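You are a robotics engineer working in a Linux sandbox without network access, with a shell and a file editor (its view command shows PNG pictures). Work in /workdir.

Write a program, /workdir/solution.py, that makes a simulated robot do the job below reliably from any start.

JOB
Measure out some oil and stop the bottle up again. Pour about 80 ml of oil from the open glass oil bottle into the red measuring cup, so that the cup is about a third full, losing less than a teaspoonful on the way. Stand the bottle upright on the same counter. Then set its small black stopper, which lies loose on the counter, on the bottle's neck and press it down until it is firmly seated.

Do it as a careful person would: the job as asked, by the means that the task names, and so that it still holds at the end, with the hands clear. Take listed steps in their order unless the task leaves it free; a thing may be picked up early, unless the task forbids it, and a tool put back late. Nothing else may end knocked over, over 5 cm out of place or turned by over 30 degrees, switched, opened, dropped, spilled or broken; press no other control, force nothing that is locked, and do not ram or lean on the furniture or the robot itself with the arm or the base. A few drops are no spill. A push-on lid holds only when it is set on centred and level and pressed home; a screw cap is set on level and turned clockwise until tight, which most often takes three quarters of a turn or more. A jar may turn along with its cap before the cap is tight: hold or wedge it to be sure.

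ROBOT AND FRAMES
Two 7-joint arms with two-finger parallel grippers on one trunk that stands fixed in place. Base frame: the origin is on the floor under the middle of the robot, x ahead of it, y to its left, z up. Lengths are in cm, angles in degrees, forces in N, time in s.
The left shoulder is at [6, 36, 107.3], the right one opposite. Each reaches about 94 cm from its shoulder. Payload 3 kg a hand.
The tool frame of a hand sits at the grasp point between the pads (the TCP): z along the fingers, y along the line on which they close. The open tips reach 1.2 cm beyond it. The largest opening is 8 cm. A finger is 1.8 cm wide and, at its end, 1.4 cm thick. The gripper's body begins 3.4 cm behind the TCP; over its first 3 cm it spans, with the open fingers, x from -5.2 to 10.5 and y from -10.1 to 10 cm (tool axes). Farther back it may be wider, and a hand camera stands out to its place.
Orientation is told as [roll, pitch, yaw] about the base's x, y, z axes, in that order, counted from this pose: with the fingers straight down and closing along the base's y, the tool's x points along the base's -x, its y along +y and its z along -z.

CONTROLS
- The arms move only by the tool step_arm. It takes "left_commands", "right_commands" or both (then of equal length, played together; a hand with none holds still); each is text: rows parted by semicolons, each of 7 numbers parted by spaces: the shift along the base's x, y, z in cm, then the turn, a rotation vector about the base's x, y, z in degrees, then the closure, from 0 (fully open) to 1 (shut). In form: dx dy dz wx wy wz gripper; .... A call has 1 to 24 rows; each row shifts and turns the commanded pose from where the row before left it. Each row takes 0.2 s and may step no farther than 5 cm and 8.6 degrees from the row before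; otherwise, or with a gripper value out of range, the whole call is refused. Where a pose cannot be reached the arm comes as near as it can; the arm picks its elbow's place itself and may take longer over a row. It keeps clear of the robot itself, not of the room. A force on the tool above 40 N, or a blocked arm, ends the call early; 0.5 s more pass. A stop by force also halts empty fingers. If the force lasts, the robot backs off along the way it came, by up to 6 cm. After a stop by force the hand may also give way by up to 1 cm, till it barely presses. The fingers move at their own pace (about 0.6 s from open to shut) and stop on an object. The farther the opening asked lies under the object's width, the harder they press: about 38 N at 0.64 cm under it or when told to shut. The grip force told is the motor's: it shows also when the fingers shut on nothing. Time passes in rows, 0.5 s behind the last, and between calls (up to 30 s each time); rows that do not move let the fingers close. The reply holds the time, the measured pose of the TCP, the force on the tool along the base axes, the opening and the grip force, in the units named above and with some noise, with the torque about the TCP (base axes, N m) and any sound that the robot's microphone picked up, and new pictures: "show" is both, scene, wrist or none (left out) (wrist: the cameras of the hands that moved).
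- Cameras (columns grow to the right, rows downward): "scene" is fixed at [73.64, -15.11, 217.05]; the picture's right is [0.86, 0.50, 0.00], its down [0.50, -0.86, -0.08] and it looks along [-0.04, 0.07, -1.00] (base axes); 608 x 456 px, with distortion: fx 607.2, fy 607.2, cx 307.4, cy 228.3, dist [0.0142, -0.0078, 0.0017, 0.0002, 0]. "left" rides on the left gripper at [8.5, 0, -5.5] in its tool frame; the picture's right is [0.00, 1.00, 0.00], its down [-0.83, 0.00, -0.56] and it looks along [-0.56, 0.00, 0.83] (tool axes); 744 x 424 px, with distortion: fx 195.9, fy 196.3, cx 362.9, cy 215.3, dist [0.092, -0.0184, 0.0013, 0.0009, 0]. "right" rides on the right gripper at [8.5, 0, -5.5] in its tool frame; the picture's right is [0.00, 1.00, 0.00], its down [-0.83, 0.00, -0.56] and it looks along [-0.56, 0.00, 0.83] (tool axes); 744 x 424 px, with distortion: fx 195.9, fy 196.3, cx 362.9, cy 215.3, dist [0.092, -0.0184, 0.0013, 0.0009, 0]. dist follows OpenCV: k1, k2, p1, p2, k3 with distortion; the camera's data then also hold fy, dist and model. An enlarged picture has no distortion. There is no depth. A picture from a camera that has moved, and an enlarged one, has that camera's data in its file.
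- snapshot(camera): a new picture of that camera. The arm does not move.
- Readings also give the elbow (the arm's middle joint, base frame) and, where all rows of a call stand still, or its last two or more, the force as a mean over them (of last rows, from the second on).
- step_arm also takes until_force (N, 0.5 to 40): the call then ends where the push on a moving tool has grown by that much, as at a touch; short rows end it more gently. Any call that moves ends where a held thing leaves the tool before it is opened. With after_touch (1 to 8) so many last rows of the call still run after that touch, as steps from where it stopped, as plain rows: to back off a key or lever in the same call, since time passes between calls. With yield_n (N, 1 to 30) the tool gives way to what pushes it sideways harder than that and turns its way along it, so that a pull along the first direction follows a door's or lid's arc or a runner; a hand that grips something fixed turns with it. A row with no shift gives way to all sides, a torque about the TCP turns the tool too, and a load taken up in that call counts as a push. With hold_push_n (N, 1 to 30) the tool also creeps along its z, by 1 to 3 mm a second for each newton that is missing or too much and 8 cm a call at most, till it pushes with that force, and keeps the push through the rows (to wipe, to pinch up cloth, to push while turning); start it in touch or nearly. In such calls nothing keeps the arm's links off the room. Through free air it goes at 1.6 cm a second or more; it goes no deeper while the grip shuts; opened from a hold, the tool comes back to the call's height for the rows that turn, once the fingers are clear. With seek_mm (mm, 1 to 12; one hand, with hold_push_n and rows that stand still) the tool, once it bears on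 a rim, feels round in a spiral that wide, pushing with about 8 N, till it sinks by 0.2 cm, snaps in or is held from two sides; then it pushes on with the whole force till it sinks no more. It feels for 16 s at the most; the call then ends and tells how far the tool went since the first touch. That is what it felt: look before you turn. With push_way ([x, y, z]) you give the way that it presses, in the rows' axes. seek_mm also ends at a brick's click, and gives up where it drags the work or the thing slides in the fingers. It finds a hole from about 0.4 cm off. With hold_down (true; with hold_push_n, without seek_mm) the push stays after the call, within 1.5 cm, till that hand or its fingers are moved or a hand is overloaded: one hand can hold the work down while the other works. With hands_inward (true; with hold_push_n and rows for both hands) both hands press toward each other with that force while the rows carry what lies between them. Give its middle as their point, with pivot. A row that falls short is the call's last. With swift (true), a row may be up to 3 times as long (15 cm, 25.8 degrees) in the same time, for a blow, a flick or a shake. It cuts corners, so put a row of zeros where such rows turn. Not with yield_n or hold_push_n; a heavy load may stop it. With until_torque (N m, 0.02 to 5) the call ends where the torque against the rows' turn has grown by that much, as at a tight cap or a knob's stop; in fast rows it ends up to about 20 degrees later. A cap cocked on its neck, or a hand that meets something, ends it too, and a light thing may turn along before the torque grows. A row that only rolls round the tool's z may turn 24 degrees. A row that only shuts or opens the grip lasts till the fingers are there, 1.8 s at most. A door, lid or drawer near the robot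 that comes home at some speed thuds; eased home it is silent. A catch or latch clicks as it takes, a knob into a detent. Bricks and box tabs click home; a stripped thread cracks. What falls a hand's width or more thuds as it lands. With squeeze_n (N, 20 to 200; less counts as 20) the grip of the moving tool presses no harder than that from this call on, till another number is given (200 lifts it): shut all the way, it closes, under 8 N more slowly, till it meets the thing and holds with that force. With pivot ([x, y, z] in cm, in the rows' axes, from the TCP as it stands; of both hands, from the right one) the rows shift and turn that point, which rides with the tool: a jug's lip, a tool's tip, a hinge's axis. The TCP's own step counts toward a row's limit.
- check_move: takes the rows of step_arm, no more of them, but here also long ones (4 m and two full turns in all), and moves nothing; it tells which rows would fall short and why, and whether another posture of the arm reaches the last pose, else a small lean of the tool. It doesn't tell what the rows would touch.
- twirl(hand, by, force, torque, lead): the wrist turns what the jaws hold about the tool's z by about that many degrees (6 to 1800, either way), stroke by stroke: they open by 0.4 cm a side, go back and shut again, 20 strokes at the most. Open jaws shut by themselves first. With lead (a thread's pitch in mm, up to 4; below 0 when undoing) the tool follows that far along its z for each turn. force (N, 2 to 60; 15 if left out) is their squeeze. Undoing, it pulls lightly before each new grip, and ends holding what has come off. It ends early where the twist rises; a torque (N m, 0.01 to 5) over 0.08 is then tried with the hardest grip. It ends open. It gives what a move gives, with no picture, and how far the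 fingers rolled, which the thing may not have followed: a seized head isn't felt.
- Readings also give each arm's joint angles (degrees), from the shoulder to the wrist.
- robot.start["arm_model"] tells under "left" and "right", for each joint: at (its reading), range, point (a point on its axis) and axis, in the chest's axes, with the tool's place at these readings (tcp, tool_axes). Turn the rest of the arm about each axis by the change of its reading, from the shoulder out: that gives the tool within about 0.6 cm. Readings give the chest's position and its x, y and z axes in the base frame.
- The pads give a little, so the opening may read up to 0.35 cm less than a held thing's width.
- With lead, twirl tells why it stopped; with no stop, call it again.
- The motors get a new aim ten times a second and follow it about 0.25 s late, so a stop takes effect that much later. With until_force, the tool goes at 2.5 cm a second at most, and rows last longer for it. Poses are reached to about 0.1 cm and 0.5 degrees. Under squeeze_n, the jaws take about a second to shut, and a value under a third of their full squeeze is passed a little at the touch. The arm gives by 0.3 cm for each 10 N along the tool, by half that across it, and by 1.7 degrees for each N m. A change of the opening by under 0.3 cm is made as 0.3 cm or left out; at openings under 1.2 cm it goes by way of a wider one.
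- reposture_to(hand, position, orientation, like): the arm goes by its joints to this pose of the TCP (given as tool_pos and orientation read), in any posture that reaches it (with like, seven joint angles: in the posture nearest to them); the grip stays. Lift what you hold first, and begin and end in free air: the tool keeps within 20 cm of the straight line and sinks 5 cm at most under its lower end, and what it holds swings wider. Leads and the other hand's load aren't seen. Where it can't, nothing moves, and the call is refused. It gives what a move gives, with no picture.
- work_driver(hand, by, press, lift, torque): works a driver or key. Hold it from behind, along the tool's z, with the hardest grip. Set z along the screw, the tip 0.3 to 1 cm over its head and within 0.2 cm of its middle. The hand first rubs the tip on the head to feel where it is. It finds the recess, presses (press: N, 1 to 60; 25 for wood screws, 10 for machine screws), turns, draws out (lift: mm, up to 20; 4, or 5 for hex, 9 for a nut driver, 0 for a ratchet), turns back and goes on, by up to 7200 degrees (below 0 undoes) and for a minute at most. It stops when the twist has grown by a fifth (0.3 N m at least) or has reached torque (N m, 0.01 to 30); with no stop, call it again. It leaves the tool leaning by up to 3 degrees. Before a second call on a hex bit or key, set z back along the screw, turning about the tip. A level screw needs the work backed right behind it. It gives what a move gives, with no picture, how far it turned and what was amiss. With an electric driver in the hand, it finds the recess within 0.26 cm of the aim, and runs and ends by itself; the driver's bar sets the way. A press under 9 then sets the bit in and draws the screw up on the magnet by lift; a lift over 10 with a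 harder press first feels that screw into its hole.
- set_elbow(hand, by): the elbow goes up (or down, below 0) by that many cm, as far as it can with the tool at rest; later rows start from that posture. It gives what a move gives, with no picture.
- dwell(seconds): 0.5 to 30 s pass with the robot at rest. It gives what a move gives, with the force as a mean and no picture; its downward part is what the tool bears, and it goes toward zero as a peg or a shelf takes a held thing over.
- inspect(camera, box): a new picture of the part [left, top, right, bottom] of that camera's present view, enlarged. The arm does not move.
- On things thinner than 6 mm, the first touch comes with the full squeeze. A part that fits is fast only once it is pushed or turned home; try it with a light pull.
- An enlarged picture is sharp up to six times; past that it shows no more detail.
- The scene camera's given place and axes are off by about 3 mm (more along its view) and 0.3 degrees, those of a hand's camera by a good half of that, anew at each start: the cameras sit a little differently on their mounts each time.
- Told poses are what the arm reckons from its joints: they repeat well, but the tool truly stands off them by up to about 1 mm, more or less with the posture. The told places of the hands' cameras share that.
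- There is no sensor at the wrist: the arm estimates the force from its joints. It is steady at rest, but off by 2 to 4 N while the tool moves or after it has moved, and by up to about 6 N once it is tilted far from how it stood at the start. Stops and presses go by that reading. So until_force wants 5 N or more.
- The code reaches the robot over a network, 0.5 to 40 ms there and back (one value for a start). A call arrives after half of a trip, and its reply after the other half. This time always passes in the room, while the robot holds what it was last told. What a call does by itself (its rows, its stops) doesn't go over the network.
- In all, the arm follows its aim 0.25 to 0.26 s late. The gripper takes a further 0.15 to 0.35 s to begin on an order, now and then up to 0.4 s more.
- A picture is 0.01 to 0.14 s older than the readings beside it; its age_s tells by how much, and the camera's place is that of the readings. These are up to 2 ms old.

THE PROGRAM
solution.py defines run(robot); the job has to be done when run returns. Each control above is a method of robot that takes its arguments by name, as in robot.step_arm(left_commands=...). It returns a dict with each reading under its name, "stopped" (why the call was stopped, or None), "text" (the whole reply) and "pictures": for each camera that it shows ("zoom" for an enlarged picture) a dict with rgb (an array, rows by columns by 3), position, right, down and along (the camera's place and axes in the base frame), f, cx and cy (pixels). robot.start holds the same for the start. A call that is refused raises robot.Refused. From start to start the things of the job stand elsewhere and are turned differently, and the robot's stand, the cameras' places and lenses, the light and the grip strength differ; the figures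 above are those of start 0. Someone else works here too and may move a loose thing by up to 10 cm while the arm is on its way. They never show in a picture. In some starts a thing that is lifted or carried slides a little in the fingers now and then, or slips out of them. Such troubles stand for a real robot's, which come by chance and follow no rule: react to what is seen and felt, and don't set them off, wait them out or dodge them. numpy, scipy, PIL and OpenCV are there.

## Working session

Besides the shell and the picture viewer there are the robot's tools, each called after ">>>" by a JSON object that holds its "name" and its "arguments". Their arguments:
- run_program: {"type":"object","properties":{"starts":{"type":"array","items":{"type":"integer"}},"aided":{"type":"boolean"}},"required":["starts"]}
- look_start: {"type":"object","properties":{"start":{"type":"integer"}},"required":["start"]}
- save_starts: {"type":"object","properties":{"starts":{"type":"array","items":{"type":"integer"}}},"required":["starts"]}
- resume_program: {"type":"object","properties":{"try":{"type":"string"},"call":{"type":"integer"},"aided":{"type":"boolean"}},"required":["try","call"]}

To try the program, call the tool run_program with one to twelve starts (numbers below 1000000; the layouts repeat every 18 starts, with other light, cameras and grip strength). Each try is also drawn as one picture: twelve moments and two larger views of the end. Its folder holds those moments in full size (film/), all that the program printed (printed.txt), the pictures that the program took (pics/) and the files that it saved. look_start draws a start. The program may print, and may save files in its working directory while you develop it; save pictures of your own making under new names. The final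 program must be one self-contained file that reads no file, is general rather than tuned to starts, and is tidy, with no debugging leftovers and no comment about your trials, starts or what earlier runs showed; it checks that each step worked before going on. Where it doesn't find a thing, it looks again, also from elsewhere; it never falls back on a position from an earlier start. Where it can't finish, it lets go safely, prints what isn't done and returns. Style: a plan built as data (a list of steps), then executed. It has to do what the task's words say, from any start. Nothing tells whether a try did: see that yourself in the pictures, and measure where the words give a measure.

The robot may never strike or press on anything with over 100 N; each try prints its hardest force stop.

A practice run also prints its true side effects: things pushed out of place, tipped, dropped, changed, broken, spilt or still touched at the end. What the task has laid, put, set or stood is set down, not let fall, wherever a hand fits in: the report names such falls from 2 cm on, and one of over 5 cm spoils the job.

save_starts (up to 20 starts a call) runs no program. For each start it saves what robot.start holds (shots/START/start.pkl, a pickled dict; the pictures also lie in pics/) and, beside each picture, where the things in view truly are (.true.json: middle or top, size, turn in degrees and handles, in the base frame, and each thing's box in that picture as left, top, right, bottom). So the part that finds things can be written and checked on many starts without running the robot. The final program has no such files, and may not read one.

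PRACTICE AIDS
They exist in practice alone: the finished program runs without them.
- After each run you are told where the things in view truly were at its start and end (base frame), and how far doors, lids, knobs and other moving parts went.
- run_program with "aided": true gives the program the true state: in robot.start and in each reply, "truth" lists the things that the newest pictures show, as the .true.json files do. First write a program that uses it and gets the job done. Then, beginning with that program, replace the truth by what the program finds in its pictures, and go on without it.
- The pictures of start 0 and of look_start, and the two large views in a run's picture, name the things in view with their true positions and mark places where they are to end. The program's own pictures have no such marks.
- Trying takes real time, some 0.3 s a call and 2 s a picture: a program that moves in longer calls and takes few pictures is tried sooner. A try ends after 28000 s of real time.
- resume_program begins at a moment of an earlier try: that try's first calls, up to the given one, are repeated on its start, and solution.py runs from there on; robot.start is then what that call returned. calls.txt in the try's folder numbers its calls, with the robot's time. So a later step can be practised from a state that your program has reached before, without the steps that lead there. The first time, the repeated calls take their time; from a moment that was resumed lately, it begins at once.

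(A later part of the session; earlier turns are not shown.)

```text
 right t 47.1 p [64.75, 0.51, 100.91] q [26.4, 23.7, 13.6, 101.4, -54.0, 52.9, -168.2] F [0.4, 1.0, -2.5] T [0.15, 0.12, -0.06] open 5.33 30.1 None
done 49.5 TCP [65.62, 1.91, 104.83] 5.33 B ([65.7, 2.1, 104.9], 50) C ([72.9, 8.9, 94.0], 0) S ([62.2, -4.0, 92.6], 0)
back 53.1 TCP [78.36, -17.1, 108.63] 5.33 B ([78.4, -17.1, 108.9], 0) C ([72.9, 8.9, 94.0], 0) S ([62.2, -4.0, 92.6], 0)
  short right 1.5 0.3 stopped in row 10 (right hand): the force on the tool changed by as much as was asked; the commanded pose now lies on the row's line, as far along as the tool got
stood 64.2 TCP [62.43, -15.86, 100.49] 8.01 B ([78.6, -17.1, 100.7], 0) C ([72.9, 8.9, 94.0], 0) S ([62.2, -4.0, 92.6], 0)
stop24 75.6 TCP [62.3, -4.01, 115.52] 4.99 B ([78.6, -17.1, 100.7], 0) C ([72.9, 8.9, 94.0], 0) S ([62.2, -4.0, 92.6], 0)
stop7 77.4 TCP [62.16, -4.0, 98.47] 4.99 B ([78.6, -17.1, 100.7], 0) C ([72.9, 8.9, 94.0], 0) S ([62.2, -4.0, 92.6], 0)
yaw 15 8.496975361815668
slift 83.1 TCP [62.15, -3.91, 114.54] 2.42 B ([78.6, -17.1, 100.7], 0) C ([72.9, 8.9, 94.0], 0) S ([62.1, -3.9, 113.8], 0)
 left t 88.3 p [74.49, -1.61, 112.0] q [14.5, 31.2, 12.9, 76.7, 25.5, 52.5, -63.1] F [-1.8, -0.2, 0.2] T [0.01, -0.16, 0.06] open 8.01 0.0 None
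neckL 89.4 TCP [78.68, -17.16, 112.39] 2.42 B ([78.6, -17.1, 100.7], 0) C ([72.9, 8.9, 94.0], 0) S ([78.7, -17.1, 111.6], 0)
neckL2 89.4 TCP [78.68, -17.16, 112.39] 2.42 B ([78.6, -17.1, 100.7], 0) C ([72.9, 8.9, 94.0], 0) S ([78.7, -17.1, 111.6], 0)
neckR 89.4 TCP [78.68, -17.16, 112.39] 2.42 B ([78.6, -17.1, 100.7], 0) C ([72.9, 8.9, 94.0], 0) S ([78.7, -17.1, 111.6], 0)
snap right t 94.4 p [78.58, -17.17, 111.87] q [11.7, 27.0, 3.7, 78.6, -2.0, 58.7, 0.8] F [0.0, 0.2, 2.4] T [0.03, 0.01, 0.05] open 2.42 29.5 stopped in row 18 (right hand): the force on the tool changed by as much as was asked; the commanded pose now lies on the row's line, as far along as the tool got
press 94.4 TCP [78.58, -17.17, 111.87] 2.42 B ([78.6, -17.1, 100.8], 0) C ([72.9, 8.9, 94.0], 0) S ([78.6, -17.1, 111.1], 0)
 right t 95.5 p [78.56, -17.15, 112.63] q [11.9, 27.2, 3.6, 77.0, -2.3, 60.5, 0.9] F [0.2, -0.2, -3.9] T [0.05, 0.01, -0.04] open 2.42 30.5 None
end 100.9 TCP [78.61, -17.08, 121.49] 5.02 B ([78.5, -17.1, 100.7], 0) C ([72.9, 8.9, 94.0], 0) S ([78.5, -17.1, 111.1], 0)

start 12: the program ran to its end; ended at 100 s after 79 calls; force stops 0; side effects: none; picture: runs/009_start12/film.png
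truly, at the start (base frame, cm): oil bottle middle [90.3, -20.9, 100.7], turned 151.0 degrees; measuring cup middle [77.5, 3.9, 94.0], turned -105.0 degrees; right counter top [90.0, -35.0, 91.5], turned -90.0 degrees; oil bottle stopper middle [66.8, -9.0, 92.6], turned -90.0 degrees; tea towel middle [86.0, -37.8, 91.8], its own corners [[69.3, -26.4, 91.6], [69.5, -26.9, 91.8], [70.1, -26.8, 91.9], [70.6, -26.8, 92.1]], 27% lying open
truly, at the end (base frame, cm): oil bottle middle [81.3, -21.1, 100.7], turned 149.0 degrees; measuring cup middle [77.5, 3.9, 94.0], turned -105.0 degrees; right counter top [90.0, -35.0, 91.5], turned -90.0 degrees; oil bottle stopper middle [81.3, -21.1, 111.1], turned -94.0 degrees; salt mill top middle [92.0, -1.4, 102.7], turned to -0.0 degrees (shut 0.0, open 360.0); small cup middle [79.8, -5.5, 93.8], turned -90.0 degrees; pepper mill top middle [92.3, 4.7, 102.7], turned to -0.0 degrees (shut 0.0, open 360.0); canister lid middle [99.1, -5.4, 110.1], turned -90.0 degrees; salt mill middle [92.0, -1.4, 95.9], turned -90.0 degrees; pepper mill middle [92.3, 4.7, 95.9], turned -90.0 degrees; steel canister middle [99.1, -5.4, 100.5], turned -90.0 degrees; ladle middle [108.6, -1.3, 102.7], turned 82.0 degrees; cooking spoon middle [108.5, -4.7, 104.7], turned 144.0 degrees; garlic bulb middle [103.1, -13.0, 96.7], turned -90.0 degrees; wooden spoon middle [110.7, 0.8, 105.0], turned -151.0 degrees; mortar middle [103.8, -15.5, 96.0], turned -90.0 degrees
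truly, parts that move: pepper mill top turns from 0 (shut) to 360 (open) degrees: -0 at the start, -0 to -0 on the way, -0 at the end; salt mill top turns from 0 (shut) to 360 (open) degrees: -0 at the start, -0 to -0 on the way, -0 at the end
, 100.7], 88) C ([77.5, 3.9, 94.0], 0) S ([66.8, -9.0, 92.6], 0)
pour89 46.1 TCP [69.4, -4.39, 100.96] 5.26 B ([69.6, -4.2, 100.9], 89) C ([77.5, 3.9, 94.0], 0) S ([66.8, -9.0, 92.6], 0)
 right t 46.1 p [69.4, -4.39, 100.96] q [27.3, 24.5, 5.3, 100.2, -51.1, 47.1, -174.0] F [-0.1, 1.1, -3.8] T [0.1, -0.03, -0.12] open 5.26 31.2 None
done 48.4 TCP [70.22, -3.21, 104.91] 5.26 B ([70.4, -3.1, 105.0], 50) C ([77.5, 3.9, 94.0], 0) S ([66.8, -9.0, 92.6], 0)
back 52.0 TCP [81.23, -20.93, 108.49] 5.26 B ([81.3, -21.0, 108.7], 0) C ([77.5, 3.9, 94.0], 0) S ([66.8, -9.0, 92.6], 0)
  short right 1.55 0.4 stopped in row 10 (right hand): the force on the tool changed by as much as was asked; the commanded pose now lies on the row's line, as far along as the tool got
stood 63.8 TCP [65.33, -19.54, 100.47] 7.96 B ([81.4, -21.0, 100.7], 0) C ([77.5, 3.9, 94.0], 0) S ([66.8, -9.0, 92.6], 0)
stop24 75.2 TCP [66.86, -9.04, 115.54] 4.95 B ([81.4, -21.0, 100.7], 0) C ([77.5, 3.9, 94.0], 0) S ([66.8, -9.0, 92.6], 0)
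stop7 77.0 TCP [66.71, -8.95, 98.5] 4.95 B ([81.4, -21.0, 100.7], 0) C ([77.5, 3.9, 94.0], 0) S ([66.8, -9.0, 92.6], 0)
yaw 15 6.460220045066053
slift 82.3 TCP [66.8, -8.95, 114.46] 2.46 B ([81.4, -21.0, 100.7], 0) C ([77.5, 3.9, 94.0], 0) S ([66.8, -9.0, 113.8], 0)
 left t 87.3 p [78.24, -5.29, 111.91] q [15.2, 47.7, 18.2, 50.7, 16.5, 62.8, -58.9] F [-1.9, -0.8, -1.3] T [0.12, -0.19, 0.22] open 8.0 0.0 None
neckL 88.4 TCP [81.42, -20.98, 112.44] 2.46 B ([81.4, -21.0, 100.7], 0) C ([77.5, 3.9, 94.0], 0) S ([81.4, -21.1, 111.8], 0)
neckL2 88.4 TCP [81.42, -20.98, 112.44] 2.46 B ([81.4, -21.0, 100.7], 0) C ([77.5, 3.9, 94.0], 0) S ([81.4, -21.1, 111.8], 0)
neckR 88.4 TCP [81.42, -20.98, 112.44] 2.46 B ([81.4, -21.0, 100.7], 0) C ([77.5, 3.9, 94.0], 0) S ([81.4, -21.1, 111.8], 0)
snap right t 93.8 p [81.36, -20.87, 111.73] q [11.1, 31.7, 0.4, 71.3, -0.4, 61.6, 0.5] F [0.7, -0.1, -1.1] T [-0.03, -0.03, 0.05] open 2.46 31.7 stopped in row 20 (right hand): the force on the tool changed by as much as was asked; the commanded pose now lies on the row's line, as far along as the tool got
press 93.8 TCP [81.36, -20.87, 111.73] 2.46 B ([81.4, -21.0, 100.8], 0) C ([77.5, 3.9, 94.0], 0) S ([81.4, -21.0, 111.1], 0)
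 right t 94.9 p [81.43, -20.87, 112.44] q [11.0, 32.2, 0.5, 69.2, -0.4, 63.7, -0.1] F [0.7, -0.4, -4.8] T [0.04, 0.03, -0.02] open 2.46 32.0 None
end 99.8 TCP [81.36, -20.99, 121.52] 5.03 B ([81.3, -21.1, 100.7], 0) C ([77.5, 3.9, 94.0], 0) S ([81.3, -21.1, 111.1], 0)
```

```bash
cd /workdir; ls; ls runs; cat dev/lib.py; cat dev/off.py; cat solution.py
```

```text
dev
k1.py
k2.py
kin.py
mont.py
pics
runs
shots
show.py
solution.py
start0
002_start2
003_start2
004_start2
005_start2
006_start2
007_start2
008_start2
009_start0
009_start1
009_start10
009_start11
009_start12
009_start3
009_start4
009_start5
009_start6
009_start7
009_start8
009_start9
import numpy as np, cv2
from scipy.spatial.transform import Rotation as Rot
np.set_printoptions(precision=2,suppress=True,linewidth=200)
UP=np.array([0,0,1.]); HOME=np.diag([-1.,1,-1])
CAM_P=np.array([8.5,0,-5.5]); CAM_R=np.array([[0,1,0],[-.826,0,-.5637],[-.5637,0,.826]]).T
def unit(v): return np.asarray(v,float)/np.linalg.norm(v)
def heading(d): return np.array([np.cos(np.radians(d)),np.sin(np.radians(d)),0])
def turn(ax,deg): return Rot.from_rotvec(unit(ax)*deg,degrees=True).as_matrix()
def side(yaw):
    z=heading(yaw); return np.c_[UP,np.cross(z,UP),z]
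def down(yaw,pitch=0): return turn(UP,yaw)@turn([0,1,0],-pitch)@HOME
def proj(p,X):
    d=np.asarray(X,float)-p['position']; z=d@p['along']; x=d@p['right']/z; y=d@p['down']/z
    if 'dist' in p:
        k1,k2,p1,p2,k3=p['dist']; r=x*x+y*y; g=1+k1*r+k2*r*r+k3*r**3
        x,y=x*g+2*p1*x*y+p2*(r+2*x*x),y*g+p1*(r+2*y*y)+2*p2*x*y
    return np.stack([p['cx']+p['f']*x,p['cy']+p.get('fy',p['f'])*y],-1)
class Bot:
    def __init__(s,robot):
        s.robot=robot; s.r=dict(robot.start); s.grip={h:(0. if s.r[h+'_opening']>7.5 else 1.) for h in('left','right')}; s.truth={}; s.pics={}; s.note(robot.start)
    def note(s,r):
        s.r.update(r); s.pics.update(r.get('pictures') or {})
        for t in r.get('truth') or []: s.truth[t['name']]=t
        return r
    def call(s,name,**k): return s.note(getattr(s.robot,name)(**k))
    def pose(s,h): return np.array(s.r[h+'_tool_pos']),Rot.from_euler('xyz',s.r[h+'_orientation'],degrees=True).as_matrix()@HOME
    def say(s,h,tag=''):
        print(tag,h,'t',s.r['clock'],'p',s.r[h+'_tool_pos'],'q',s.r[h+'_joint angles'],'F',s.r[h+'_force'],'T',s.r[h+'_ft_torque'],'open',s.r[h+'_opening'],s.r[h+'_gripper_force'],s.r['stopped'])
    def rows(s,h,path,step=3.,deg=6.):
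        p,R=s.pose(h); rows=[]
        for p1,R1 in path:
            w=Rot.from_matrix(R1@R.T).as_rotvec(degrees=True); d=np.asarray(p1)-p
            n=max(1,int(np.ceil(max(np.linalg.norm(d)/step,np.linalg.norm(w)/deg))))
            rows+=[np.r_[d/n,w/n,s.grip[h]]]*n; p,R=np.asarray(p1,float),R1
        return rows
    def play(s,h,rows,**k):
        for i in range(0,len(rows),24):
            r=s.call('step_arm',**{h+'_commands':'; '.join(' '.join('%.3f'%x for x in row) for row in rows[i:i+24])},show='none',**k)
            if r['stopped']: break
        return r
    def move(s,h,p,R=None,step=3.,deg=6.,**k):
        if R is None: R=s.pose(h)[1]
        r=s.play(h,s.rows(h,[(p,R)],step,deg),**k)
        p1,R1=s.pose(h); e=np.linalg.norm(p1-p); a=np.degrees(Rot.from_matrix(R1@R.T).magnitude())
        if e>.3 or a>1: print('  short',h,round(e,2),round(a,1),r['stopped'])
        return r
    def jaws(s,h,g,**k):
        s.grip[h]=g; return s.play(h,[np.r_[np.zeros(6),g]]*3,**k)
    def repost(s,h,p,R,like=None):
        k={'like':list(like)} if like is not None else {}
        return s.call('reposture_to',hand=h,position=[float(x) for x in p],orientation=[float(x) for x in Rot.from_matrix(R@HOME).as_euler('xyz',degrees=True)],**k)
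    def cam(s,c):
        if c=='scene': return s.pics[c]
        p,R=s.pose(c); A=R@CAM_R
        return dict(position=p+R@CAM_P,right=A[:,0],down=A[:,1],along=A[:,2],f=195.9,cx=362.9,cy=215.3,dist=[.092,-.0184,0,0,0])
    def zoom(s,c,X,rad):
        p=s.cam(c); pts=np.asarray(X)+rad*np.array([p['right'],-p['right'],p['down'],-p['down']]); uv=proj(p,pts)
        W,H=(608,456) if c=='scene' else (744,424)
        box=np.r_[uv.min(0),uv.max(0)]; box=np.clip(box,0,[W,H,W,H])
        return s.call('inspect',camera=c,box=[int(x) for x in box])['pictures']['zoom']
    def look(s,h,C,yaw,pitch):
        R=down(yaw,pitch); return s.move(h,np.asarray(C)-R@CAM_P,R,4,8)
    def zoomon(s,c,pts,m=6):
        p=s.cam(c); uv=proj(p,np.asarray(pts))
        W,H=(608,456) if c=='scene' else (744,424)
        box=np.r_[uv.min(0)-m,uv.max(0)+m]; box=np.clip(box,0,[W,H,W,H])
        return s.call('inspect',camera=c,box=[int(x) for x in box])['pictures']['zoom']
def cyl(P,r,z0,z1): return np.array([np.asarray(P)+r*heading(a)+z*UP for a in range(0,360,30) for z in (z0,z1)])
import sys,json; sys.path.insert(0,'/workdir/dev')
from lib import *
def load(f):
    f=f.rsplit('.',1)[0] if f.endswith(('.png','.json')) else f
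    p={k:(np.array(v) if isinstance(v,list) else v) for k,v in json.load(open(f+'.json')).items()}
    p['rgb']=cv2.imread(f+'.png')[:,:,::-1].copy(); return p
def sample(p,X):
    uv=proj(p,X).astype(np.float32)
    return cv2.remap(p['rgb'],uv[...,0],uv[...,1],cv2.INTER_CUBIC)
def upright(p,B,w=4,z0=-1,z1=20,res=.02):
    t=unit(np.cross(np.asarray(B)-p['position'],UP))
    u=np.arange(-w,w,res); z=np.arange(z1,z0,-res)
    im=sample(p,np.asarray(B)+u[None,:,None]*t+z[:,None,None]*UP).copy()
    for k in range(int(np.ceil(z0)),int(z1)):
        y=int(round((z1-k)/res)); cv2.line(im,(0,y),(14,y),(255,0,0),1); cv2.putText(im,str(k),(16,y+4),0,.4,(255,0,0))
    for k in range(-int(w)+1,int(w)):
        x=int(round((k+w)/res)); cv2.line(im,(x,0),(x,14),(255,0,0),1); cv2.line(im,(x,len(z)-14),(x,len(z)),(255,0,0),1)
    return im
def save(f,im): cv2.imwrite(f,np.ascontiguousarray(im[:,:,::-1]))
import sys,json,warnings; sys.path.insert(0,'/workdir/dev'); warnings.simplefilter('ignore')
from lib import *
import pickle
def run(robot):
    b=Bot(robot); log=[]
    def T(n):
        t=b.truth[n]; P=np.array(t['centre'],float)
        if n=='measuring cup': P-=2.95*heading(t['yaw']+90)
        P[2]=91.5; return P
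    def rec(tag,p):
        log.append(dict(tag=tag,pic=p,truth=dict(b.truth),read={k:v for k,v in b.r.items() if k.startswith(('left','right','clock'))}))
        pickle.dump(log,open('log.pkl','wb'))
        f=lambda n:(b.truth[n]['centre'],b.truth[n]['tilt']) if n in b.truth else None
        print(tag,b.r['clock'],'TCP',b.r['right_tool_pos'],b.r['right_opening'],'B',f('oil bottle'),'C',f('measuring cup'),'S',f('oil bottle stopper'))
    def snap(c): return b.call('snapshot',camera=c)['pictures'][c]
    B=T('oil bottle'); C=T('measuring cup')
    b.look('left',C+[-3,8,35],-85,5); rec('survey',b.zoomon('left',np.r_[cyl(C,7,0,5),cyl(B,16,0,0),cyl(B,3,0,19)]))
    b.look('left',C+[-2,19,25],-85,12)
    b.move('right',[48,-22,130]); b.repost('right',[50,-22,127],side(-5),like=[30,-30,-5,145,-130,40,-45])
    a=heading(-5)
    for dist in (16,7):
        for k in range(3):
            B=T('oil bottle'); b.move('right',B-dist*a+9*UP,side(-5)); rec('pre%d'%dist,b.zoomon('right',cyl(B,4,0,19.5)))
            if np.linalg.norm(B-T('oil bottle'))<.5: break
    b.move('right',B+9*UP,side(-5),2); rec('in',snap('right'))
    b.jaws('right',1.)
    b.move('right',B+17*UP,side(-5),1.5); rec('lift',snap('right'))
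    rec('cup',b.zoomon('left',cyl(C,6,0,5))); C=T('measuring cup')
    mu,beta=60,52; d=heading(mu)
    def pose(tilt):
        M=turn(np.cross(UP,d),tilt); t=np.radians(tilt); h=max(8.5,5.5+18.5*np.cos(t)+1.6*np.sin(t))
        return C-1.0*d+h*UP-M@(9.5*UP+1.1*d),M@side(mu-90+beta)
    b.move('right',[min(B[0],C[0]-5),B[1],108.5],side(-5))
    b.play('right',b.rows('right',[pose(t) for t in (50,60,70,76)],2,4)); b.say('right'); rec('tilted',snap('right')); rec('tiltedL',b.zoomon('left',np.r_[cyl(C,6,0,5),cyl(C-10*d,4,8,13)]))
    for tilt in [80,82,84,86,87,88,89]:
        b.move('right',*pose(tilt),1,2); b.call('dwell',seconds=1.5); rec('pour%d'%tilt,b.zoomon('left',cyl(C,6,0,5)))
    b.say('right')
    b.play('right',b.rows('right',[pose(t) for t in (70,60,50)],2,5)); rec('done',b.zoomon('left',cyl(C,6,0,5)))
    B2=B.copy()
    while np.hypot(B2[0]-6,B2[1]+36)>77: B2[0]-=.5
    b.move('right',B2+17*UP,side(-5),2,4); rec('back',snap('right'))
    b.move('right',B2+10.5*UP,side(-5),2,4)
    b.move('right',B2+7.5*UP,side(-5),.2,4,until_force=6)
    for o in (5.4,5.8,6.4,8): b.jaws('right',1-o/8)
    b.move('right',B2-16*a+9*UP,side(-5)); rec('stood',b.zoomon('right',cyl(B2,4,0,19.5)))
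    B=T('oil bottle')
    b.look('left',[62,32,125],-72,20)
    b.move('right',[min(55,B[0]-16),-22,112]); b.move('right',[50,-22,127]); b.repost('right',[50,-20,130],down(20,15),like=[20,-15,0,105,0,75,0])
    S=T('oil bottle stopper'); b.grip['right']=1-5/8
    def clear(yaw):
        R=down(yaw,15); q=R.T@(B+8*UP-S); return np.hypot(max(abs(q[1])-10.1,0),max(-5.2-q[0],q[0]-10.5,0))-2.7
    for h in (24,7):
        for k in range(3):
            S=T('oil bottle stopper'); yaw=max(range(-60,61,5),key=lambda y:min(clear(y),3)-.005*abs(y-15))
            b.move('right',S+h*UP,down(yaw,15)); rec('stop%d'%h,b.zoomon('right',cyl(S,12 if h>10 else 4,0,3)))
            if np.linalg.norm(S-T('oil bottle stopper'))<.5: break
    print('yaw',yaw,clear(yaw))
    b.move('right',S+1.85*UP,down(yaw,15),1); b.jaws('right',1.)
    b.move('right',S+23*UP,down(yaw,15)); rec('slift',snap('right'))
    ya=np.degrees(np.arctan2(B[1]+36,B[0]-6))
    b.move('right',B+23*UP,down(ya,15))
    b.look('left',B+26*heading(ya+90)+20*UP,ya-90,35); b.say('left')
    b.move('right',B+20.9*UP,down(ya,15),1)
    rec('neckL',b.zoomon('left',cyl(B,3.5,1,22)));rec('neckL2',b.zoomon('left',cyl(B,2,16,22))); rec('neckR',b.zoomon('right',cyl(B,3,1,21)))
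    for k in range(4):
        e=T('oil bottle')-T('oil bottle stopper')
        b.play('right',[np.r_[e[0],e[1],0,0,0,0,1]])
        r=b.play('right',[np.r_[0,0,-.125,0,0,0,1]]*24,until_force=20); b.say('right',r.get('heard')); rec('press',b.zoomon('left',cyl(B,2,16,22)))
        if 'snap' in str(r.get('heard')): break
        b.move('right',b.pose('right')[0]+.1*UP);b.move('right',b.pose('right')[0]+.6*UP)
    b.play('right',[np.r_[0,0,.3,0,0,0,1]]*3); b.say('right')
    for o in (2.8,3.4,5): b.jaws('right',1-o/8)
    b.move('right',B+30*UP); rec('end',b.zoomon('left',cyl(B,3.5,1,22)))
```

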